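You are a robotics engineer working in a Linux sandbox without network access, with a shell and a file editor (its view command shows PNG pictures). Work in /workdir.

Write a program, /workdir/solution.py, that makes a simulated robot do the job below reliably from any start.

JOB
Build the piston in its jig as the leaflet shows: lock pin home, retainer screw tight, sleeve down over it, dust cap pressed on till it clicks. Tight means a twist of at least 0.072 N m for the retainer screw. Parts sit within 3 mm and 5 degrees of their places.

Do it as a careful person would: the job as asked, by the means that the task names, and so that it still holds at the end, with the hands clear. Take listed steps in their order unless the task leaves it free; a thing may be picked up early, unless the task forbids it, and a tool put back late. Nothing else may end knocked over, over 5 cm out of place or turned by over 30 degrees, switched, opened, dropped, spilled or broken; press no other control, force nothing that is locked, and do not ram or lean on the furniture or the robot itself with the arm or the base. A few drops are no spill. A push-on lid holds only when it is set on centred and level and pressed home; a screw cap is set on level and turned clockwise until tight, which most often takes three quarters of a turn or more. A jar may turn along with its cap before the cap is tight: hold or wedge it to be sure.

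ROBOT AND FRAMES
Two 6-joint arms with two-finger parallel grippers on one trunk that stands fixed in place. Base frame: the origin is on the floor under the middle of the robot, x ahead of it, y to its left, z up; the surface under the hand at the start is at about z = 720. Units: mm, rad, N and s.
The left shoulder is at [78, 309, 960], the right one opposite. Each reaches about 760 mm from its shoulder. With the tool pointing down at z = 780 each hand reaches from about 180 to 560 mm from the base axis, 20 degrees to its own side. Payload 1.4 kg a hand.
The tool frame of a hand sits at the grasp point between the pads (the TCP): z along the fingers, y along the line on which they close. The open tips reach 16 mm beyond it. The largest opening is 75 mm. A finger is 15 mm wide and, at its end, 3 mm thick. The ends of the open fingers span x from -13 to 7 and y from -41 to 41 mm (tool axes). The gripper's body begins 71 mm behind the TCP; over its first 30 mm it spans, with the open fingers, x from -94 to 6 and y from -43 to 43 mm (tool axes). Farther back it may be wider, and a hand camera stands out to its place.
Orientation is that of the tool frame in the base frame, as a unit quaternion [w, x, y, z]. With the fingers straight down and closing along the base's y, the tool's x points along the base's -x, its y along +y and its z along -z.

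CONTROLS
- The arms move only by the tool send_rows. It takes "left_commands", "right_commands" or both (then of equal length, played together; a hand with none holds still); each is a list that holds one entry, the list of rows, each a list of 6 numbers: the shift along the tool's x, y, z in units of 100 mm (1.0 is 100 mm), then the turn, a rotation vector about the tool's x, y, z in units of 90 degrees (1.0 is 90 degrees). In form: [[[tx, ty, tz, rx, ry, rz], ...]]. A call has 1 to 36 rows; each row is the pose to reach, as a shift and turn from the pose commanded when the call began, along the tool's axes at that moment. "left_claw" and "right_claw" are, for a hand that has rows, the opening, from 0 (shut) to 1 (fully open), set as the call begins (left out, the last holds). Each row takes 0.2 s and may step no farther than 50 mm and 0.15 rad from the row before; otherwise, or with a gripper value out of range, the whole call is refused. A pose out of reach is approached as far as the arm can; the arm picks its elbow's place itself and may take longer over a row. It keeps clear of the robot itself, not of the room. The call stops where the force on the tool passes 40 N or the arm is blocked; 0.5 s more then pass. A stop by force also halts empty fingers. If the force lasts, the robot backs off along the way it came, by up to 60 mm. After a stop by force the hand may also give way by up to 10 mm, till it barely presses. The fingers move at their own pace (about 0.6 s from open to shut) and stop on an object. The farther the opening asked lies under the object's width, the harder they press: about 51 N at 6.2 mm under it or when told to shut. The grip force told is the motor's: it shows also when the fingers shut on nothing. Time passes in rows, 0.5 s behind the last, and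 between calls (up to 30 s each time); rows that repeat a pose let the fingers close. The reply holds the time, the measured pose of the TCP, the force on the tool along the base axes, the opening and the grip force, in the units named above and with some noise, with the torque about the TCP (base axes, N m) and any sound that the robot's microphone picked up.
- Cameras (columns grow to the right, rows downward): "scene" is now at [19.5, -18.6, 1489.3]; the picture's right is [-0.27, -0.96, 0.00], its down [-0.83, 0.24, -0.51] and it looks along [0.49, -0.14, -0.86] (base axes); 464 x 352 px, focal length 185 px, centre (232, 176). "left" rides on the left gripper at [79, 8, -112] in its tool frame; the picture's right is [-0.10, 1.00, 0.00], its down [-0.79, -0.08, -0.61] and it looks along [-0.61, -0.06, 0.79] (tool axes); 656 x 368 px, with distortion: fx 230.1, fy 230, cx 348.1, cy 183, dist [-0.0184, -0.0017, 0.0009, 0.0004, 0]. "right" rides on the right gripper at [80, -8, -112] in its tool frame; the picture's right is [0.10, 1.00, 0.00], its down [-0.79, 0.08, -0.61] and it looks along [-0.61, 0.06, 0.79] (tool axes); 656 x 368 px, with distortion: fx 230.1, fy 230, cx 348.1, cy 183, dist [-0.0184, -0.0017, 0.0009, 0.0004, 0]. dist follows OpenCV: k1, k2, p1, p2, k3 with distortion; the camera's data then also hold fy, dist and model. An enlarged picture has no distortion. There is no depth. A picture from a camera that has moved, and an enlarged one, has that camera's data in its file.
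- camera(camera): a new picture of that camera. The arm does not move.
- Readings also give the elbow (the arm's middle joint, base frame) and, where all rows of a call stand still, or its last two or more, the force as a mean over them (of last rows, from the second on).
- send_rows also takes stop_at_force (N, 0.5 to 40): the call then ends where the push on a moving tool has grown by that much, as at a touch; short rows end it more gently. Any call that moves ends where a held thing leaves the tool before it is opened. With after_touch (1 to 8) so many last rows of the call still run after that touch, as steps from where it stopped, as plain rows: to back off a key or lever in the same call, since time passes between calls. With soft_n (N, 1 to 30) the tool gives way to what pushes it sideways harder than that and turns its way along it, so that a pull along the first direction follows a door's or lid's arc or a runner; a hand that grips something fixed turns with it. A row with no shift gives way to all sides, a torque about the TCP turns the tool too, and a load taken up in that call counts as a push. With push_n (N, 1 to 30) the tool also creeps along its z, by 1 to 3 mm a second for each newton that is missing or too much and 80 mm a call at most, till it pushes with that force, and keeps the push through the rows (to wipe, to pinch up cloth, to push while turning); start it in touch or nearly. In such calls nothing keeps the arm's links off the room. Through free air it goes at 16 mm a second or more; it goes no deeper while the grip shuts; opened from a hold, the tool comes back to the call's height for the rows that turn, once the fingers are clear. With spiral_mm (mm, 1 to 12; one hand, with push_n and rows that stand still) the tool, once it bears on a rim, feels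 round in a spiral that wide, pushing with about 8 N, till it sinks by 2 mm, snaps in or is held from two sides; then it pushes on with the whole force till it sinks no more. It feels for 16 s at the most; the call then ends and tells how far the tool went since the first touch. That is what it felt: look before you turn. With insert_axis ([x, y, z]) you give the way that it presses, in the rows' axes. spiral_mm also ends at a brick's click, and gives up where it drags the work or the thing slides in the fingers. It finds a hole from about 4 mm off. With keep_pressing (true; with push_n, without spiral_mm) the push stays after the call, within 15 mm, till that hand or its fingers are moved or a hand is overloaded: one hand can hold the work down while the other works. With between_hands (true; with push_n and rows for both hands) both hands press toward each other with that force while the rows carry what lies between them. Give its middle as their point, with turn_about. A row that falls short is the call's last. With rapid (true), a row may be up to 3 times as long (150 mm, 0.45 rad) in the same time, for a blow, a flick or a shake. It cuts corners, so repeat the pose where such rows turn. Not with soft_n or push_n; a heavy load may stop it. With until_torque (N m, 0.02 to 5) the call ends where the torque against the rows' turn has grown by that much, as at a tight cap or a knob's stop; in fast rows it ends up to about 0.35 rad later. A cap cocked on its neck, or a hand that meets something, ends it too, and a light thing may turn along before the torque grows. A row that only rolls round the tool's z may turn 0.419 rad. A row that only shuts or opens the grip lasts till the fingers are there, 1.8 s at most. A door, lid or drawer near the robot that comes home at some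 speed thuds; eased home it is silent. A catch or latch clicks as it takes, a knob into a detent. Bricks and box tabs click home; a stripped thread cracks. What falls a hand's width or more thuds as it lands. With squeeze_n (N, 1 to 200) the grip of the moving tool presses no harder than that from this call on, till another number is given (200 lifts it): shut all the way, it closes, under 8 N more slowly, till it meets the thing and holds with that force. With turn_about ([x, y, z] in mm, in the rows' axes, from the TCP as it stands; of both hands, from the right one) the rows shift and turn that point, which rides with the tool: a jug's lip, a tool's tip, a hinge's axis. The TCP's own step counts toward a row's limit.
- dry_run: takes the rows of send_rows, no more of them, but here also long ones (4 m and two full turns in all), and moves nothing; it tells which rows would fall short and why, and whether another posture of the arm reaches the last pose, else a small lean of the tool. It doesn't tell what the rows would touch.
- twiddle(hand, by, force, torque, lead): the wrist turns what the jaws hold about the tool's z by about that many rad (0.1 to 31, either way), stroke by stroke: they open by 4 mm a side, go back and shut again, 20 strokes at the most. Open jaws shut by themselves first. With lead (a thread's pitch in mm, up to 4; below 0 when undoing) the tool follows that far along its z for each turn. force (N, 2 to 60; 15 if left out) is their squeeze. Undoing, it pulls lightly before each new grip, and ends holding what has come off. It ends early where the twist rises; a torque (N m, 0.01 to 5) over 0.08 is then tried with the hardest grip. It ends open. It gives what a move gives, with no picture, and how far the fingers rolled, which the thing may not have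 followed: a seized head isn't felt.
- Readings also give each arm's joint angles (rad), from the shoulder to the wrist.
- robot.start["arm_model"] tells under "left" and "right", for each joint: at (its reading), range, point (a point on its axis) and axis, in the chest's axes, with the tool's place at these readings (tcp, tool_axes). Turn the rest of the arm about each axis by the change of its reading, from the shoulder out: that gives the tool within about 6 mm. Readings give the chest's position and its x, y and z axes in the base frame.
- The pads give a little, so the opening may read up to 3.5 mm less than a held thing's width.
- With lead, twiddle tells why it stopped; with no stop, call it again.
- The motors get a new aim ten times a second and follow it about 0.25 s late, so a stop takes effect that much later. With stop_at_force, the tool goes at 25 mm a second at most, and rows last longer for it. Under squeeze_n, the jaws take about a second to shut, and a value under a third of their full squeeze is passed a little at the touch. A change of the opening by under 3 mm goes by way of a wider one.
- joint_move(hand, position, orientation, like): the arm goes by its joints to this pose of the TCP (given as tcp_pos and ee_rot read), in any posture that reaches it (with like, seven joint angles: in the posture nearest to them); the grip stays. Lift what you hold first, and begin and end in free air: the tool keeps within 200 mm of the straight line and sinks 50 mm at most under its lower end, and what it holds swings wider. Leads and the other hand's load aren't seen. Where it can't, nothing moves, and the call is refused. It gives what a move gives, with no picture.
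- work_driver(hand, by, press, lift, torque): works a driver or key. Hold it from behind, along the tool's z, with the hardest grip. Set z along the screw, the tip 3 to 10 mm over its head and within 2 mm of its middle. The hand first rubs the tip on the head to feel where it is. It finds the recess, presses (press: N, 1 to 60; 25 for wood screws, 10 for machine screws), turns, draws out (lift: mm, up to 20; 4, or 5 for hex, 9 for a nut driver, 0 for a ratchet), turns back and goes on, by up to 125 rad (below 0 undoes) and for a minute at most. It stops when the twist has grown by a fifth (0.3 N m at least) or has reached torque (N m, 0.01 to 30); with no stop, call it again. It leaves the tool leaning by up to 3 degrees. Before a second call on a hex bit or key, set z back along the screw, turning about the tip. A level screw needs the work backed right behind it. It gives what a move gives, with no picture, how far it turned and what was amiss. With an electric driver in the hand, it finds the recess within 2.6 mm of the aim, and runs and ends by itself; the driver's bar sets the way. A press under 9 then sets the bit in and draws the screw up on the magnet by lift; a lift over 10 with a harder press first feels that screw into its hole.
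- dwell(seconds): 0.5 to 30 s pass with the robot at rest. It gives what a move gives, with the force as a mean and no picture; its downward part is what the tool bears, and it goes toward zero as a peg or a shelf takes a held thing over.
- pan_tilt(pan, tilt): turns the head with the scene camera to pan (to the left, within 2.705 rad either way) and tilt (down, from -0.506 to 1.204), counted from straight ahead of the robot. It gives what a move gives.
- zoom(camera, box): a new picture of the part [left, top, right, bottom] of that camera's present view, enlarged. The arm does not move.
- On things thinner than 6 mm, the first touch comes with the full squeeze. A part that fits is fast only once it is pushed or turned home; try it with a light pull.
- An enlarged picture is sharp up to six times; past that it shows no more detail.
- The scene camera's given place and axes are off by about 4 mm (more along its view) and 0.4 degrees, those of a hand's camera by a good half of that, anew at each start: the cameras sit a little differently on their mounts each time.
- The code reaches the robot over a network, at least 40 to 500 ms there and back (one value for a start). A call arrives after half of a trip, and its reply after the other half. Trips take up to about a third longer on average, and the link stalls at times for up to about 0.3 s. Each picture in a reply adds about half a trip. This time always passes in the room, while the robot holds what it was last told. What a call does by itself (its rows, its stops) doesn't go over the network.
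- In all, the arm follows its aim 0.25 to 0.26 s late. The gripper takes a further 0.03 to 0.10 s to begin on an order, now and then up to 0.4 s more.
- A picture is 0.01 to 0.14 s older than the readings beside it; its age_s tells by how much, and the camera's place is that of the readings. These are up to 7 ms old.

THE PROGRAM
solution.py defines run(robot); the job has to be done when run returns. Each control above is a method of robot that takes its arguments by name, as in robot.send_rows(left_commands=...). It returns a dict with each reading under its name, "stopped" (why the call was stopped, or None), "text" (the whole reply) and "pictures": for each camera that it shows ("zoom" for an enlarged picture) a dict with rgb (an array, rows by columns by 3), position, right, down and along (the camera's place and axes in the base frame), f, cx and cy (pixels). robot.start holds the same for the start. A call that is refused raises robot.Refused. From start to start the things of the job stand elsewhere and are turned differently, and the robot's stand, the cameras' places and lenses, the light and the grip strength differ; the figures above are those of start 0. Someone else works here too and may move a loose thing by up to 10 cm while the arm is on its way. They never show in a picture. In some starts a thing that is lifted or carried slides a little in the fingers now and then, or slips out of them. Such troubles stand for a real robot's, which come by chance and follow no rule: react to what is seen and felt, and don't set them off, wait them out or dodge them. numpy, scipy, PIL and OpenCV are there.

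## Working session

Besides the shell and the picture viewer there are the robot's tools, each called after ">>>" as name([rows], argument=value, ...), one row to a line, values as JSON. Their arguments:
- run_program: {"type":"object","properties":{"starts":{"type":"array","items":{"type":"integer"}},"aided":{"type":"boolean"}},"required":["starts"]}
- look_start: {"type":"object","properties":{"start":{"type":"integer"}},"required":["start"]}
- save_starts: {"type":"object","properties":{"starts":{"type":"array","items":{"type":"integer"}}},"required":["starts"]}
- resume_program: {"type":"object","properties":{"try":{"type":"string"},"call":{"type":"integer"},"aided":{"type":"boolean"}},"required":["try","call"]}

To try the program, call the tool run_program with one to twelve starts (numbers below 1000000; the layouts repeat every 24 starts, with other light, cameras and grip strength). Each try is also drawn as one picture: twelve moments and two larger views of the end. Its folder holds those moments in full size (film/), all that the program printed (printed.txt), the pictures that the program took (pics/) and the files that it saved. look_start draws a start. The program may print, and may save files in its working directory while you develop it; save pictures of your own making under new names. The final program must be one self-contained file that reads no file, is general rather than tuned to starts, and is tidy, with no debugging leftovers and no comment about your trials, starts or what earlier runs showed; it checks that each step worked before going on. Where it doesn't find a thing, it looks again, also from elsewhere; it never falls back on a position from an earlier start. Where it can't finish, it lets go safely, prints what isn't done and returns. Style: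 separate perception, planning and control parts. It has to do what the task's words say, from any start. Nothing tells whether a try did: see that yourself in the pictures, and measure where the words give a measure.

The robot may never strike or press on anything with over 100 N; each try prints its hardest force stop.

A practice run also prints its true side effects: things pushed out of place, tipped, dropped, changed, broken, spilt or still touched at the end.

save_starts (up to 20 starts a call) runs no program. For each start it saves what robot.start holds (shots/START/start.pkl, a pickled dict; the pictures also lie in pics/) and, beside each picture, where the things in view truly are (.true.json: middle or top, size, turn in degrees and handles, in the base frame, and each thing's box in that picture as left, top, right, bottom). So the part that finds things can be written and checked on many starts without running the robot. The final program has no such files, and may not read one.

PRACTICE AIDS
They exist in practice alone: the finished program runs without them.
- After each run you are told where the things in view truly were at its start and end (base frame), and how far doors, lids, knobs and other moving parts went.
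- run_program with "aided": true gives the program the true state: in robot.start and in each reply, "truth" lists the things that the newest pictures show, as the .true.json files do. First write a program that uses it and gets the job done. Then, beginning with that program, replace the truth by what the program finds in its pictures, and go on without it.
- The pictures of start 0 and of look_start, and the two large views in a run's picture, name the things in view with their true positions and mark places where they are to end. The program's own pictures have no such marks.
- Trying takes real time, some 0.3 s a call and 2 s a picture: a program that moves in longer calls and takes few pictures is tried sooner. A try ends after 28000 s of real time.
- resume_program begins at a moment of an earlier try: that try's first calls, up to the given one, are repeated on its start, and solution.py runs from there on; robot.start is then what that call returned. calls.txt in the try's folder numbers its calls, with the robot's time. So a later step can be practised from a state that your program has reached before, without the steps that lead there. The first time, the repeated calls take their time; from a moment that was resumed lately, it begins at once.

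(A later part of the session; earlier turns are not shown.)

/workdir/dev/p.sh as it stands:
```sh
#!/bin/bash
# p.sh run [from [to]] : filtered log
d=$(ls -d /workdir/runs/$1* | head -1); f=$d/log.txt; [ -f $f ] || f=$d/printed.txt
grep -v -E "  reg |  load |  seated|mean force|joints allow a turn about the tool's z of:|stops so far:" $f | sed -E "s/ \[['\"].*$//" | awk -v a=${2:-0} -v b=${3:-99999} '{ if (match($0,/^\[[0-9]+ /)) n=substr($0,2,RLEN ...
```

```bash
cd /workdir; for s in 121 123; do echo "=== $s"; W=165 X="line_up|lean|line [lr]|advance|refine|truth|jaws" dev/p.sh 041_start$s 45; done
```

```text
=== 121
[53 163s] choose rod right hold 0 LAY cost 4.7 spare 15 skew 0 tilt 6 slope 4 | tilt 5 slope 0
[55 177s] examine rod right  0.56 at [ 456.12 -193.5   735.38] [ 0.26 -0.93  0.24] moved [ 0.57 -0.44  0.  ] turn [ 0.18  2.55 -0.16] dz 1.3 scores [0.56]
[68 214s] choose pin right hold 0 LAY cost 7.0 spare 18 skew 0 tilt -4 slope 0 | tilt -4 slope 0
[71 221s] examine pin right  0.42 at [ 430.79 -252.72  729.44] [-0.91  0.4  -0.11] moved [ 0.27 -1.02  0.  ] turn [-0.09 -0.21  0.59] dz -0.4 scores [0.42 0.42]
[86 260s] choose pin right hold 0 seat cost 4.2 spare 18 skew 0 tilt 9 slope 0 | tilt 14 slope 0
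[89 271s] examine pin right  0.44 at [ 397.83 -218.32  729.47] [ 0.03  0.99 -0.1 ] moved [-2.17  1.68  0.  ] turn [ 0.01  0.   -1.61] dz -1.4 scores [0.44 0.44]
[97 292s] TEST DROP pin [ 539.93 -441.28  803.84] axis [ 0.85  0.52 -0.11]
pin test drop
[105 299s] pick_out retainer [ 472. -337.  724.] [0. 0. 1.]
[111 299s] likely pin [[597.0, -458.0, 729.0], [525.0, -457.0, 741.0]]
[113 319s] examine pin right {'fallen': True} 0.44 at [ 596.46 -460.28  729.68] [ 0.21  0.97 -0.1 ] moved [-0.07 -2.7   0.27] turn [ 0.38  0.38 -0.21] dz -4.5 scores
[113 319s] choose pin right hold 0 LAY cost 10.9 spare 11 skew 0 tilt -19 slope 19 | tilt -4 slope 0
[113 319s] SWEEP pin right from [ 604.   -512.47  736.71] way [-15.27  56.99   0.  ] z [ 0.5  -0.   -0.87]
[127 363s] likely pin [[592.0, -416.0, 729.0], [563.0, -463.0, 730.0], [524.0, -440.0, 741.0]]
[130 380s] examine pin right {'fallen': True} 0.5 at [ 594.91 -417.79  729.47] [ 0.18  0.98 -0.1 ] moved [ 2.57 -1.69  0.07] turn [ 0.2  -0.03  0.52] dz 4.8 scores [
[130 380s] choose pin right hold 2 LAY cost 11.3 spare 11 skew 0 tilt -20 slope 19 | tilt -4 slope 0
[133 395s] examine pin right  0.39 at [ 595.1  -418.47  729.47] [ 0.18  0.98 -0.1 ] moved [ 0.2  -0.68  0.  ] turn [ 0.06 -0.01 -0.28] dz 0.3 scores [0.39 0.4 ]
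[164 477s] choose pin right hold 0 seat cost 3.9 spare 18 skew 0 tilt 8 slope 0 | tilt 14 slope 0
[167 483s] examine pin right  0.43 at [299.9   -1.97 729.47] [ 0.47  0.88 -0.11] moved [-0.12 -1.96  0.  ] turn [-0.03  0.01  1.72] dz 0.8 scores [0.43 0.43]
FETCHED pin real 517
[187 521s] choose sleeve right hold 0 seat cost 2.3 spare 15 skew 0 tilt 25 slope 0 | tilt 25 slope 0
[187 521s] SWEEP sleeve left from [476.01 162.46 738.07] way [-10.87 -40.57   0.  ] z [ 0.43 -0.25 -0.87]
[199 556s] likely sleeve [[466.0, 116.0, 746.0]]
[202 574s] examine sleeve right {'fallen': True} 0.71 at [465.62 118.09 746.1 ] [-0.01 -0.01  1.  ] moved [0.   2.34 0.15] turn [ 0.15 -0.06 -0.2 ] dz -1.6 scores [0
[202 574s] choose sleeve right hold 0 seat cost 2.3 spare 15 skew 0 tilt 25 slope 0 | tilt 25 slope 0
[204 582s] examine sleeve right  0.6 at [465.62 119.37 746.1 ] [ 0. -0.  1.] moved [-0.    1.28  0.  ] turn [-0.25  0.42  0.07] dz -0.8 scores [0.6]
FETCHED sleeve real 617
[226 622s] choose screw right hold 0 seat cost 3.3 spare 18 skew 0 tilt 45 slope 0 | tilt 45 slope 0
[228 634s] examine screw right  None at [ 710.62 -290.3   727.43] [-0.  0.  1.] moved [0. 0. 0.] turn [0. 0. 0.] dz 4.0 scores [0.16]
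[235 641s] likely screw [[681.0, -348.0, 724.0], [671.0, -342.0, 735.0], [486.0, -464.0, 728.0], [495.0, -458.0, 735.0], [479.0, -457.0, 739.0]]
[237 658s] examine screw right {'fallen': True} 0.47 at [ 686.53 -352.68  723.62] [-0.37 -0.91  0.18] moved [ 5.55 -5.15  0.03] turn [ -0.14   0.05 -10.99] dz 0.5 sc
[237 658s] choose screw right hold 3 LAY cost 12.4 spare 17 skew 0 tilt 49 slope 0 | tilt 30 slope 0
[240 668s] examine screw right  0.78 at [ 686.68 -351.54  723.62] [-0.27 -0.95  0.18] moved [0.15 1.14 0.  ] turn [-0.05  0.01  6.29] dz 0.3 scores [0.78]
[240 668s] choose screw right hold 3 LAY cost 12.4 spare 17 skew 0 tilt 50 slope 0 | tilt 30 slope 0
[242 673s] examine screw right  0.79 at [ 690.56 -352.41  723.62] [-0.35 -0.92  0.18] moved [ 3.88 -0.86  0.  ] turn [ 0.07 -0.02 -5.16] dz 1.5 scores [0.79]
screw the fingers did not shut on the screw as they should
[265 703s] likely screw [[681.0, -341.0, 724.0], [671.0, -335.0, 735.0], [486.0, -464.0, 728.0], [485.0, -452.0, 739.0], [492.0, 99.0, 724.0]]
[268 726s] examine screw right {'fallen': True} 0.62 at [ 688.71 -342.82  723.62] [-0.06 -0.98  0.17] moved [ 7.63 -2.21  0.06] turn [ 0.08 -0.02  7.26] dz 0.2 score
[268 726s] choose screw right hold 3 LAY cost 12.1 spare 17 skew 0 tilt 40 slope 0 | tilt 30 slope 0
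[268 726s] SWEEP screw right from [ 698.18 -345.29  737.72] way [-56.99  15.27   0.  ] z [ 0.64 -0.   -0.77]
[281 762s] likely screw [[645.0, -327.0, 724.0], [636.0, -322.0, 735.0], [496.0, -459.0, 735.0], [486.0, -464.0, 728.0], [485.0, -452.0, 739.0]]
[284 779s] examine screw right {'fallen': True} 0.4 at [ 649.29 -328.76  723.62] [-0.75 -0.64  0.17] moved [ 4.14 -1.39  0.03] turn [ -0.02   0.03 -12.24] dz 1.5 sco
[284 779s] choose screw right hold 2 LAY cost 17.6 spare 26 skew -20 tilt 29 slope 0 | tilt 30 slope 0
[286 790s] examine screw right  0.55 at [ 651.42 -329.5   723.62] [-0.66 -0.73  0.17] moved [ 2.12 -0.73  0.  ] turn [ 0.06 -0.06  7.75] dz -0.0 scores [0.55 0.31]
[286 790s] choose screw right hold 2 LAY cost 18.4 spare 26 skew -20 tilt 30 slope 0 | tilt 30 slope 0
[286 790s] SWEEP screw right from [ 661.19 -333.62  737.69] way [-56.99  15.27   0.  ] z [ 0.64 -0.   -0.77]
[299 823s] likely screw [[622.0, -314.0, 724.0], [613.0, -309.0, 735.0], [496.0, -459.0, 735.0], [486.0, -464.0, 728.0], [485.0, -452.0, 739.0]]
[302 840s] examine screw right {'fallen': True} 0.44 at [ 615.99 -314.63  727.5 ] [-0. -0.  1.] moved [-5.73 -1.1   3.94] turn [ 101.24  -24.38 -120.58] dz 0.9 score
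[302 840s] choose screw right hold 0 seat cost 2.6 spare 18 skew 0 tilt 25 slope 0 | tilt 25 slope 0
[304 848s] examine screw right  0.33 at [ 612.62 -314.11  727.5 ] [ 0. -0.  1.] moved [-3.37  0.53  0.  ] turn [0.02 0.1  0.04] dz 0.1 scores [0.33]
screw the fingers did not shut on the screw as they should
[327 878s] likely screw [[623.0, -312.0, 724.0], [614.0, -308.0, 735.0], [486.0, -464.0, 728.0], [479.0, -457.0, 739.0], [491.0, -452.0, 739.0]]
[330 899s] examine screw right {'fallen': True} 0.7 at [ 619.81 -312.5   729.49] [ 0.06  0.04 -1.  ] moved [-2.9  -0.31  5.93] turn [  21.15 -107.65   52.38] dz -6.1
[330 899s] choose screw left hold 0 seat cost inf spare 18 skew 0 tilt 156 slope 0 | tilt -19 slope 0
[330 899s] SWEEP screw right from [ 635.31 -307.62  740.4 ] way [-56.99 -15.27   0.  ] z [ 0.5  -0.   -0.87]
[343 935s] likely screw [[585.0, -325.0, 724.0], [577.0, -321.0, 735.0], [486.0, -464.0, 728.0], [485.0, -452.0, 739.0], [492.0, 99.0, 724.0]]
[346 951s] examine screw right {'fallen': True} 0.44 at [ 580.87 -327.12  727.5 ] [-0. -0.  1.] moved [-4.57 -1.66  3.96] turn [  98.18  -28.5  -116.97] dz 4.4 score
[346 951s] choose screw right hold 0 seat cost 2.5 spare 18 skew 0 tilt 25 slope 0 | tilt 25 slope 0
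[348 958s] examine screw right  0.34 at [ 575.8 -326.4  727.5] [ 0. -0.  1.] moved [-5.07  0.71  0.  ] turn [ 0.06  0.1  -0.72] dz 0.1 scores [0.34]
screw the fingers did not shut on the screw as they should
[376 999s] likely screw [[578.0, -320.0, 735.0], [586.0, -325.0, 724.0], [486.0, -464.0, 728.0], [496.0, -459.0, 735.0], [479.0, -457.0, 739.0]]
[379 1020s] examine screw right {'fallen': True} 0.44 at [ 580.14 -324.07  727.5 ] [-0. -0.  1.] moved [ 2.2  -4.23 -7.56] turn [  98.05  -28.76 -116.86] dz -1.6 sco
[379 1020s] choose screw right hold 0 seat cost 2.5 spare 18 skew 0 tilt 25 slope 0 | tilt 25 slope 0
[381 1027s] examine screw right  0.35 at [ 576.14 -325.43  727.5 ] [ 0. -0.  1.] moved [-4.01 -1.35  0.  ] turn [ 0.02  0.11 -0.1 ] dz -0.0 scores [0.35]
screw the fingers did not shut on the screw as they should
[408 1065s] likely screw [[579.0, -319.0, 735.0], [587.0, -324.0, 724.0], [496.0, -459.0, 735.0], [486.0, -464.0, 728.0], [479.0, -457.0, 739.0]]
[411 1086s] examine screw right {'fallen': True} 0.66 at [ 585.79 -322.27  727.46] [ 0.06 -0.01 -1.  ] moved [ 7.22 -3.07 -7.59] turn [-89.72 -53.67 -44.33] dz -6.2 
[411 1086s] choose screw left hold 0 seat cost inf spare 18 skew 0 tilt 158 slope 3 | tilt -19 slope 0
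[411 1086s] SWEEP screw right from [ 601.15 -317.43  738.42] way [-56.99 -15.27   0.  ] z [ 0.5  -0.   -0.87]
[424 1120s] likely screw [[569.0, -335.0, 724.0], [561.0, -330.0, 735.0], [486.0, -464.0, 728.0], [491.0, -452.0, 739.0], [479.0, -457.0, 739.0]]
[427 1136s] examine screw right {'fallen': True} 0.7 at [ 566.1  -334.99  728.76] [ 0.06  0.04 -1.  ] moved [-2.73  0.19  5.13] turn [  10.9  -110.97   60.01] dz -0.
[427 1136s] choose screw left hold 0 seat cost inf spare 18 skew 0 tilt 156 slope 1 | tilt -19 slope 0
[427 1136s] SWEEP screw right from [ 581.5  -339.85  739.68] way [-40.57  10.87   0.  ] z [ 0.5  -0.   -0.87]
[439 1167s] likely screw [[548.0, -330.0, 724.0], [540.0, -326.0, 735.0], [486.0, -464.0, 728.0], [496.0, -459.0, 735.0], [479.0, -457.0, 739.0]]
[442 1183s] examine screw right {'fallen': True} 0.42 at [ 542.84 -325.97  727.5 ] [-0.  0.  1.] moved [-4.69  4.42  3.89] turn [  97.17  -29.72 -115.72] dz 4.8 scor
[442 1183s] choose screw right hold 0 seat cost 2.4 spare 18 skew 0 tilt 25 slope 0 | tilt 25 slope 0
[444 1191s] examine screw right  0.31 at [ 537.04 -329.56  727.5 ] [0. 0. 1.] moved [-5.8  -3.59  0.  ] turn [0.02 0.13 0.89] dz -0.1 scores [0.31]
screw the fingers did not shut on the screw as they should
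=== 123
[55 141s] choose rod right hold 3 LAY cost 5.6 spare 15 skew 0 tilt 29 slope 9 | tilt -17 slope 15
[57 150s] examine rod right  0.46 at [417.57  27.68 738.88] [-0.68  0.71  0.16] moved [0.31 1.6  0.  ] turn [ 1.56 -2.17 -0.88] dz 1.4 scores [0.46 0.34 0.35 0.32 0.
pin the fingers did not shut on the rod as they should
[80 179s] likely pin [[377.0, -17.0, 741.0], [421.0, -0.0, 741.0]]
[83 191s] examine pin right {'fallen': True} 0.5 at [379.13 -18.03 729.47] [-0.32 -0.94 -0.1 ] moved [  2.09  -0.59 -11.57] turn [-0.02  0.01  0.08] dz -3.8 scores [
[83 191s] choose rod right hold 3 LAY cost 5.5 spare 15 skew 0 tilt 31 slope 9 | tilt -17 slope 15
[85 201s] examine rod right  0.41 at [420.26  27.24 738.88] [-0.71  0.69  0.15] moved [ 2.55 -0.51  0.  ] turn [-4.82  3.94  2.65] dz 1.1 scores [0.41 0.39 0.32 0.41
[85 201s] choose rod right hold 3 LAY cost 5.4 spare 15 skew 0 tilt 25 slope 8 | tilt -17 slope 15
[87 211s] examine rod right  0.48 at [421.55  26.86 738.88] [-0.67  0.73  0.11] moved [ 1.3  -0.38  0.  ] turn [-0.43 -2.67 -3.16] dz 0.6 scores [0.48 0.32 0.3  0.34
pin the fingers did not shut on the rod as they should
[110 239s] likely pin [[377.0, -17.0, 741.0], [422.0, -4.0, 741.0]]
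[113 251s] examine pin right {'fallen': True} 0.47 at [379.14 -18.29 729.47] [-0.32 -0.94 -0.11] moved [  2.1   -0.88 -11.56] turn [ 0.11 -0.04  0.16] dz -1.4 scores
[113 251s] choose rod right hold 3 LAY cost 5.2 spare 15 skew 0 tilt 26 slope 6 | tilt -17 slope 15
[113 251s] SWEEP rod left from [434.45 -21.02 737.13] way [-15.27  56.99   0.  ] z [ 0.3  -0.17 -0.94]
[122 296s] choose pin left hold 0 seat cost 4.1 spare 18 skew 0 tilt 8 slope 0 | tilt 14 slope 0
[125 304s] examine pin left  0.45 at [381.5  -18.24 729.47] [-0.33 -0.94 -0.11] moved [2.36 0.05 0.  ] turn [-0.05  0.02 -0.86] dz -0.5 scores [0.45 0.46]
[134 321s] TEST DROP pin [453.34 -23.01 798.73] axis [-0.15 -0.96 -0.24]
pin test drop
[148 329s] likely pin [[436.0, 80.0, 729.0], [466.0, 114.0, 729.0], [450.0, 54.0, 741.0], [437.0, 24.0, 741.0]]
[150 339s] examine pin left {'fallen': True} None at [436.16  80.02 729.48] [-0.97 -0.22 -0.1 ] moved [0. 0. 0.] turn [0. 0. 0.] dz 0.4 scores [0.31 0.33]
[152 347s] examine pin left {'fallen': True} 0.36 at [460.64 113.86 740.97] [-0.06  0.99 -0.1 ] moved [-5.59  0.05 11.5 ] turn [0.11 0.   1.1 ] dz -0.6 scores [0.33 
[152 347s] choose pin left hold 2 LAY cost 7.1 spare 18 skew 0 tilt 15 slope 0 | tilt 16 slope 0
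[152 347s] SWEEP pin left from [481.37 119.23 750.36] way [-56.99 -15.27   0.  ] z [ 0.3  -0.17 -0.94]
[165 378s] likely pin [[422.0, 103.0, 729.0], [439.0, 48.0, 741.0]]
[168 389s] examine pin left {'fallen': True} None at [422.28 103.09 729.48] [-0.58  0.81 -0.11] moved [0. 0. 0.] turn [0. 0. 0.] dz 0.6 scores [0.38 0.41]
[170 397s] examine pin left {'fallen': True} None at [438.87  48.3  740.96] [ 0.14 -0.98 -0.1 ] moved [0. 0. 0.] turn [0. 0. 0.] dz 0.2 scores [0.29 0.28]
[172 403s] likely pin [[707.0, -32.0, 729.0], [421.0, 104.0, 730.0], [377.0, -124.0, 741.0]]
[175 414s] examine pin left {'fallen': True} None at [706.69 -32.22 729.46] [ 0.17 -0.98 -0.1 ] moved [0. 0. 0.] turn [0. 0. 0.] dz 0.3 scores [0.   0.19]
[177 424s] likely pin [[485.0, -131.0, 741.0], [490.0, -166.0, 741.0], [423.0, 107.0, 741.0], [430.0, -143.0, 741.0], [427.0, -106.0, 730.0]]
[180 438s] examine pin right {'fallen': True} None at [ 484.66 -131.22  741.02] [-0.15  0.98 -0.1 ] moved [0. 0. 0.] turn [0. 0. 0.] dz 1.4 scores [0.18 0.16]
[183 450s] likely pin [[423.0, 101.0, 729.0]]
[185 454s] examine pin left {'fallen': True} 0.49 at [418.86 100.69 746.71] [-0.62  0.74  0.25] moved [-4.53 -0.02 17.32] turn [15.28 13.65  5.77] dz -0.8 scores [0.
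[185 454s] choose pin right hold 0 seat cost 5.4 spare 18 skew 0 tilt 30 slope 8 | tilt 14 slope 0
[189 470s] examine pin right  0.36 at [419.99 104.66 729.47] [-0.58  0.81 -0.11] moved [  1.14   3.97 -17.24] turn [-15.15 -13.93  -4.11] dz -3.0 scores [0.3  0.36]
[189 470s] choose pin left hold 2 LAY cost 7.2 spare 18 skew 0 tilt 16 slope 0 | tilt 16 slope 0
[192 485s] examine pin left  0.5 at [422.77  98.63 729.47] [-0.56  0.82 -0.11] moved [ 2.78 -6.03  0.  ] turn [-0.07 -0.05 -1.82] dz 1.5 scores [0.5  0.48]
   [reply 196] stopped in row 6 (left hand): the force on the tool passed its limit at 40 N (the readings are from after the  heard None False
pin the left arm was stopped: stopped in row 6 (left hand): the force on the tool passed its limit at 40 N (the readings are from after the stop); the commanded pose
[214 506s] likely pin [[410.0, 105.0, 741.0], [431.0, 52.0, 741.0]]
[217 518s] examine pin left {'fallen': True} 0.43 at [416.61 107.55 729.47] [-0.26  0.96 -0.1 ] moved [  6.63   2.14 -11.59] turn [-0.07 -0.02 -1.72] dz -1.1 scores 
[217 518s] choose pin right hold 0 seat cost 6.3 spare 18 skew 0 tilt 10 slope 9 | tilt 12 slope 10
[220 532s] examine pin right  0.49 at [416.38 107.41 729.47] [-0.29  0.95 -0.1 ] moved [-0.23 -0.14  0.  ] turn [0.1  0.03 1.65] dz 2.2 scores [0.49 0.48]
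pin the fingers do not get round the pin
[241 565s] choose sleeve left hold 0 seat cost 1.8 spare 15 skew 0 tilt 19 slope 0 | tilt 19 slope 0
[243 572s] examine sleeve left  0.68 at [303.2   49.26 745.96] [-0.  0.  1.] moved [-1.92 -1.04  0.  ] turn [-0.12 -0.06 -0.03] dz 1.0 scores [0.68]
[251 591s] TEST DROP sleeve [339.16  47.68 797.25] axis [0.31 0.82 0.48]
sleeve test drop
[265 598s] likely sleeve [[336.0, 73.0, 749.0], [401.0, 35.0, 760.0], [403.0, 66.0, 758.0]]
[267 609s] examine sleeve left {'fallen': True} 0.57 at [334.49  72.57 748.76] [0.2  0.98 0.04] moved [-1.32 -0.83  0.04] turn [-0.02  0.    0.66] dz 0.0 scores [0.1
[267 609s] choose sleeve left hold 0 seat cost 5.3 spare 15 skew 0 tilt -37 slope 0 | tilt 50 slope 0
[267 609s] SWEEP sleeve left from [345.79  24.28 738.42] way [-10.87  40.57   0.  ] z [ 0.09 -0.15 -0.98]
[279 637s] likely sleeve [[331.0, 98.0, 749.0], [402.0, 46.0, 758.0]]
[282 648s] examine sleeve left {'fallen': True} 0.63 at [329.63  96.62 748.76] [0.09 1.   0.03] moved [-1.2  -1.14 -0.02] turn [-0.25  0.03 -0.38] dz -0.0 scores [0.
[282 648s] choose sleeve left hold 0 seat cost 4.7 spare 15 skew 0 tilt -43 slope 0 | tilt 45 slope 0
[284 655s] examine sleeve left  0.58 at [330.45  97.52 748.76] [0.08 1.   0.03] moved [0.81 0.9  0.  ] turn [-0.02  0.    0.58] dz 0.8 scores [0.58]
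FETCHED sleeve real 765
[304 687s] choose screw left hold 0 seat cost 2.4 spare 18 skew 0 tilt 19 slope 0 | tilt 19 slope 0
[304 687s] SWEEP screw right from [275.36   4.13 738.55] way [ 41.72 -41.72   0.  ] z [ 0.    0.17 -0.98]
[317 718s] likely screw [[288.0, -19.0, 735.0], [388.0, 66.0, 724.0], [441.0, 83.0, 735.0], [391.0, 56.0, 735.0], [373.0, 70.0, 735.0]]
[320 730s] examine screw right {'fallen': True} 0.49 at [291.39 -20.7  723.62] [ 0.56 -0.81  0.17] moved [  3.31  -1.73 -11.5 ] turn [0.02 0.02 0.86] dz -0.9 scores 
[320 730s] choose screw right hold 1 seat cost 6.3 spare 18 skew 0 tilt -35 slope 0 | tilt 45 slope 0
[322 739s] examine screw right  0.68 at [289.24 -19.65 723.62] [ 0.56 -0.81  0.17] moved [-2.16  1.05  0.  ] turn [-0.04 -0.04 -0.4 ] dz 0.2 scores [0.68]
screw the fingers do not get round the screw
[358 790s] likely screw [[290.0, -17.0, 735.0], [385.0, 63.0, 724.0], [380.0, 59.0, 739.0], [441.0, 77.0, 735.0], [451.0, 76.0, 724.0]]
[360 801s] examine screw left {'fallen': True} 0.66 at [293.27 -18.67 723.62] [ 0.7  -0.69  0.17] moved [  3.09  -1.75 -11.51] turn [-0.03 -0.03  4.36] dz -1.0 score
[360 801s] choose screw right hold 1 seat cost 6.2 spare 18 skew 0 tilt -34 slope 0 | tilt 45 slope 0
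[364 816s] examine screw right  0.66 at [290.8  -17.54 723.62] [ 0.72 -0.68  0.18] moved [-2.47  1.14  0.  ] turn [-0.01 -0.02  1.24] dz 0.2 scores [0.66]
screw the fingers do not get round the screw
[397 862s] likely screw [[385.0, 63.0, 724.0], [284.0, -16.0, 724.0], [391.0, 55.0, 735.0], [380.0, 59.0, 739.0], [441.0, 77.0, 735.0]]
[399 871s] examine screw left {'fallen': True} None at [385.19  63.4  723.59] [ 0.76 -0.63  0.17] moved [0. 0. 0.] turn [0. 0. 0.] dz 0.0 scores [0.23 0.29 0.25 0.38
[403 885s] examine screw right {'fallen': True} 0.48 at [282.25 -16.02 723.62] [-0.12 -0.98  0.17] moved [-1.82 -0.47  0.01] turn [ -0.07   0.   -12.11] dz -0.5 scor
[403 885s] choose screw left hold 1 seat cost 6.7 spare 18 skew 0 tilt -19 slope 0 | tilt 60 slope 0
[403 885s] SWEEP screw left from [263.72 -21.24 738.62] way [56.99 15.27  0.  ] z [-0.   -0.34 -0.94]
[417 923s] likely screw [[305.0, 6.0, 724.0], [300.0, 6.0, 735.0], [441.0, 77.0, 735.0], [385.0, 63.0, 724.0], [451.0, 76.0, 724.0]]
[420 934s] examine screw left {'fallen': True} 0.52 at [303.11   5.22 723.62] [0.89 0.42 0.17] moved [-1.46 -0.74  0.01] turn [ 0.02 -0.02  2.76] dz -0.0 scores [0.3
[420 934s] choose screw left hold 1 seat cost 6.6 spare 18 skew 0 tilt -14 slope 0 | tilt 65 slope 0
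[422 942s] examine screw left  0.7 at [302.76   4.54 723.62] [0.92 0.36 0.18] moved [-0.35 -0.67  0.  ] turn [ 0.04 -0.08 -4.  ] dz 0.1 scores [0.7]
FETCHED screw real 1047
```

```bash
cd /workdir; ls; ls src backup; wc -l src/*; diff -ru backup/src_040 src | head -300
```

```text
backup
build.py
dev
pics
runs
shots
solution.py
src
start0
backup:
solution_040.py
src_040

src:
00_head.py
10_geometry.py
20_shapes.py
21_things.py
22_kinematics.py
23_parts.py
24_arm_model.py
30_vision.py
31_find.py
32_eyes.py
40_planner.py
41_grasps.py
50_arm.py
60_cell.py
61_handling.py
62_fitting.py
70_job.py
    27 src/00_head.py
   109 src/10_geometry.py
   141 src/20_shapes.py
   186 src/21_things.py
    77 src/22_kinematics.py
   250 src/23_parts.py
   102 src/24_arm_model.py
   289 src/30_vision.py
   132 src/31_find.py
   328 src/32_eyes.py
   168 src/40_planner.py
   259 src/41_grasps.py
   291 src/50_arm.py
   129 src/60_cell.py
   152 src/61_handling.py
   182 src/62_fitting.py
   104 src/70_job.py
  2926 total
diff -ru backup/src_040/00_head.py src/00_head.py
--- backup/src_040/00_head.py	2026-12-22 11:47:42.998472742 +0000
+++ src/00_head.py	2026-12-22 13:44:57.974436465 +0000
@@ -24,4 +24,4 @@
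 
 
 class Stopped(Trouble):
-    """The robot has cut a move short."""
+    """A move was cut short or held up."""
diff -ru backup/src_040/23_parts.py src/23_parts.py
--- backup/src_040/23_parts.py	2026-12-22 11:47:42.999220104 +0000
+++ src/23_parts.py	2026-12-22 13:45:23.272376603 +0000
@@ -125,12 +125,13 @@
     tip is the point that goes in first, entry how far before the seat that happens, short how far before the seat
     the fingers let go, tolerance how exactly the tip has to be aimed (mm, degrees), and force how hard it may be pushed.
     ledge is the height over the seat of what lies under the fingertips, back the place of the end that is pushed,
-    and home how near to its seat the part has to come.
+    and home how near to its seat the part has to come. It counts as seen there if edges mm of its outline are found,
+    which the empty seat does not give; awry are the poses in which it can be left there after a slip.
     """
 
     def __init__(self, name, holds, on, seat, tip, entry, short=0.0, tolerance=(0.55, 1.4), force=4.0, squeeze=200,
-                 ledge=-99.0, back=None, home=1.2):
-        self.name, self.holds, self.on, self.seat = name, holds, on, seat
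+                 ledge=-99.0, back=None, home=1.2, edges=55.0, awry=()):
+        self.name, self.holds, self.on, self.seat, self.edges, self.awry = name, holds, on, seat, edges, awry
         self.tip, self.entry, self.short, self.tolerance = tip * Z, entry, short, np.multiply(tolerance, [1, DEG])
         self.force, self.squeeze, self.ledge, self.home = force, squeeze, ledge, home
         self.slack = 2.2 + entry / 40
@@ -164,17 +165,21 @@
 CAP_HOLDS = [Hold(21.8, by_corner(9.0), leeway=2.0), Hold(59.8, when_upset("cap", 0, 7.0), seats=False)]
 TURNING = by_corner(0.0, range(5, 56, 5), 5.0)
 SWEEPING = Hold(0.0, by_tips(0, DOWN), range(0, 360, 30)).grasps
+LEANING_ROD = np.array([shift((rise - 46.4) * Z) @ spin(X, side * angle * DEG) @ shift(46.4 * Z) for side in (-1, 1)
+                        for angle in range(23, 91, 5) for rise in range(10, 36, 5)])
+TOPPLED_SCREW = spin(Z, np.arange(48) * np.pi / 24) @ shift(3.6 * X) @ KINDS["screw"].upsets[0]
 PARTS = {part.name: part for part in (
-    Part("rod", ROD_HOLDS, "jig", shift(80 * Z), -66.0, 66.0, short=8.0, tolerance=(0.8, 0.9), force=8, ledge=2.0),
+    Part("rod", ROD_HOLDS, "jig", shift(80 * Z), -66.0, 66.0, short=8.0, tolerance=(0.8, 0.9), force=8, ledge=2.0,
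+         edges=32, awry=LEANING_ROD),
     Part("pin", PIN_HOLDS, "jig", shift([-30.84, 0, 33.5]) @ ALONG_X, 57.0, 57.0, short=22.0, tolerance=(0.65, 1.4),
-         force=6, back=-23.3),
+         force=6, back=-23.3, edges=15),
     Part("seal", SEAL_HOLDS, "rod", shift(7.0 * Z), 0.0, 4.9, squeeze=25),
     Part("retainer", RETAINER_HOLDS, "seal", shift(2.35 * Z), 0.0, 4.55, squeeze=25, ledge=4.55),
     Part("screw", SCREW_HOLDS, "retainer", shift(7.8 * Z), -11.4, 11.4, short=6.0, tolerance=(0.7, 2.0), squeeze=25,
-         ledge=0.0),
+         ledge=0.0, edges=13, awry=TOPPLED_SCREW),
     Part("sleeve", SLEEVE_HOLDS, "seal", shift(-29.3 * Z), 0.0, 36.4, tolerance=(0.55, 1.0), force=20),
-    Part("cap", CAP_HOLDS, "sleeve", shift(47.4 * Z), 0.0, 4.8, short=1.0,
-         tolerance=(0.65, 1.5), back=19.0, home=2.5),
+    Part("cap", CAP_HOLDS, "sleeve", shift(47.4 * Z), 0.0, 4.8, short=1.0, tolerance=(0.65, 1.5), back=19.0, home=2.5,
+         edges=45),
 )}
 
 
diff -ru backup/src_040/32_eyes.py src/32_eyes.py
--- backup/src_040/32_eyes.py	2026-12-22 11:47:43.000064903 +0000
+++ src/32_eyes.py	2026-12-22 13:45:23.272626403 +0000
@@ -296,21 +296,20 @@
         self.fit_at_seat(part, views)
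 
     def fit_at_seat(self, part, views):
-        """Tells apart whether a part is home, stands before its seat or, if it is small, has toppled there."""
+        """Tells apart whether a part is home, stands before its seat or lies awry there."""
         kind, T, seat = KINDS[part.name], self.bench.poses[part.name], self.bench.seat(part)
         home = seat @ spin(Z, bearing((inv(seat) @ T)[:3, 0]))
         starts = np.array([T, home, part.before(home, part.short)])
         starts = [*starts, *(start for view in views for start in slide(view, kind.shape, starts, 8)[:2])]
-        for upset in kind.upsets if kind.radius < 10 else []:
-            toppled = shift((seat[2, 3] - TABLE) * Z) @ kind.lying(upset, seat[:3, 3], kind.headings(upset))
-            starts += [start for view in views for start in slide(view, kind.shape, toppled, 18, True)[:3]]
+        for reach, level in ((18, True), (3, False)) if len(part.awry) else ():
+            starts += [start for view in views for start in slide(view, kind.shape, seat @ part.awry, reach, level)[:3]]
         fits = [Fit(views, kind.shape, start, belief(start, 1.5, 0.04), WIDE) for start in starts]
         leans = np.array([angle_between(fit.pose[:3, 2], seat[:3, 2]) for fit in fits])
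         fit = fits[np.argmax(merits(fits) - 0.5 * np.minimum(leans, 0.1))]
-        if fit.score > 0.22:
+        if fit.score > 0.22 and fit.extent > part.edges:
             self.bench.poses[part.name] = fit.pose
-        else:
-            del self.bench.poses[part.name]
+        elif part.name not in self.bench.mounted:
+            self.forget(part.name)
 
     def gauge_stack(self, arms):
         """Gives where the screw's seat is now."""
diff -ru backup/src_040/50_arm.py src/50_arm.py
--- backup/src_040/50_arm.py	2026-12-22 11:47:43.000455575 +0000
+++ src/50_arm.py	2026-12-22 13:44:57.974930660 +0000
@@ -141,7 +141,7 @@
         self.droop = np.clip(np.clip(self.droop, strain - 1.5 * self.band, strain + 1.5 * self.band), -2.5 * DEG, 2.5 * DEG)
         if abs(strain).max() > 5 * DEG:
             self.droop = np.zeros(6)
-            raise Trouble(f"something holds the {self.side} arm up")
+            raise Stopped(f"something holds the {self.side} arm up")
 
     def follow(self, postures, speed=200.0, free=True, press=np.zeros(3), **options):
         """Moves through the postures at about that speed (mm/s), easing in and out; gives the joints' last ways.
diff -ru backup/src_040/61_handling.py src/61_handling.py
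--- backup/src_040/61_handling.py	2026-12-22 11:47:43.000563555 +0000
+++ src/61_handling.py	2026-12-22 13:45:23.272934837 +0000
@@ -115,7 +115,10 @@
         self.move, self.origin = move, T @ inv(move.grasp)
         grip = inv(arm.tool) @ self.origin
         arm.load, arm.grip = name, shift(-place(grip @ move.grasp, self.TIPS) * Y) @ grip
-        arm.draw_back(shift(GraspPlanner.LIFT * Z) @ arm.tool)
+        for _ in range(3):
+            arm.draw_back(shift(GraspPlanner.LIFT * Z) @ arm.tool)
+            if self.bench.gaps(name, arm.tool @ arm.grip)[1] > 0:
+                break
         self.eyes.check_grip(arm)
 
     def let_go(self, arm, opening):
@@ -136,17 +139,14 @@
         self.bench.poses[move.part.name] = goal
 
     def free_hands(self):
-        """Puts back what a hand holds, and draws the hands away from the things; gives where a lost part fell."""
-        fell = None
+        """Puts back what a hand holds, notes where a lost part fell, and draws the hands away from the things."""
         for arm in self.cell.arms:
             arm.reserved = []
             if arm.load and arm.is_empty:
-                fell = place(arm.tool @ arm.grip, KINDS[arm.load].middle)
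-                self.eyes.last_seen[arm.load] = np.r_[fell[:2], TABLE]
+                self.eyes.last_seen[arm.load] = np.r_[place(arm.tool @ arm.grip, KINDS[arm.load].middle)[:2], TABLE]
                 arm.load = None
             room = self.planner.room(arm, arm.posture)[0]
             if arm.load and room > -1:
                 self.lay_down(self.move, self.origin)
             elif arm.load or room < 5:
                 self.let_go(arm, arm.width + 12 * bool(arm.load or not arm.is_empty))
-        return fell
diff -ru backup/src_040/62_fitting.py src/62_fitting.py
--- backup/src_040/62_fitting.py	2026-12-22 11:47:43.000960216 +0000
+++ src/62_fitting.py	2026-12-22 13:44:57.976049304 +0000
@@ -52,8 +52,9 @@
                 arm.reserved = [arm.reach_for(self.tool_at(part.short))]
                 self.observers = cell.watch(arm.other, place(self.tool_at(part.entry + 3), self.tip), [part.on])
                 arm.reserved = []
-            if not self.has_entered():
-                self.enter()
+            with contextlib.suppress(Stopped):
+                if not self.has_entered():
+                    self.enter()
             if self.work_in():
                 return [arm, *self.observers]
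             self.withdraw()
diff -ru backup/src_040/70_job.py src/70_job.py
--- backup/src_040/70_job.py	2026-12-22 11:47:43.000694458 +0000
+++ src/70_job.py	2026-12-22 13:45:23.272777409 +0000
@@ -47,13 +47,14 @@
 
     def recover(self, part):
         """Frees the hands, and looks at the seat if the part may be there; elsewhere it has to be looked for."""
-        fell, seat = self.handling.free_hands(), self.bench.seat(part)
-        if fell is not None and norm(np.cross(fell - seat[:3, 3], seat[:3, 2])) < 25:
-            self.bench.poses[part.name] = seat
-        if self.bench.misfit(part)[1] < 25 and self.bench.misfit(part)[0] < part.entry + 20:
+        self.handling.free_hands()
+        kind, seat = KINDS[part.name], self.bench.seat(part)
+        believed = self.bench.poses.get(part.name, seat)
+        self.eyes.forget(part.name)
+        away = self.eyes.last_seen.get(part.name, 0) - place(part.before(seat, part.entry / 2), kind.middle)
+        if norm(away[:2]) < kind.radius + 15:
+            self.bench.poses[part.name] = believed
             self.look_at(part, [])
-        else:
-            self.eyes.forget(part.name)
 
     def look_at(self, part, arms):
         """Measures a part at its seat with the given hands, where they are, and with the others from the side."""
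@@ -65,14 +66,16 @@
     def push_pin(self, part):
         if not self.bench.is_home(part):
             self.look_at(part, [push_home(self.cell, part, 5, 2.5)])
-        return True
+        return self.bench.is_home(part)
 
     def tighten_screw(self, part):
+        """The strokes rock the rod, which can work the pin out a little; so the pin is seen to once more."""
         if not self.screw_is_tight:
             arm = Tightening(self.cell).carry_out()
             self.screw_is_tight = True
             self.look_at(part, [arm])
-        return True
+        self.look_at(PARTS["pin"], [])
+        return self.push_pin(PARTS["pin"])
 
     def press_cap(self, part):
         if not any(arm.clicked for arm in self.cell.arms):
```

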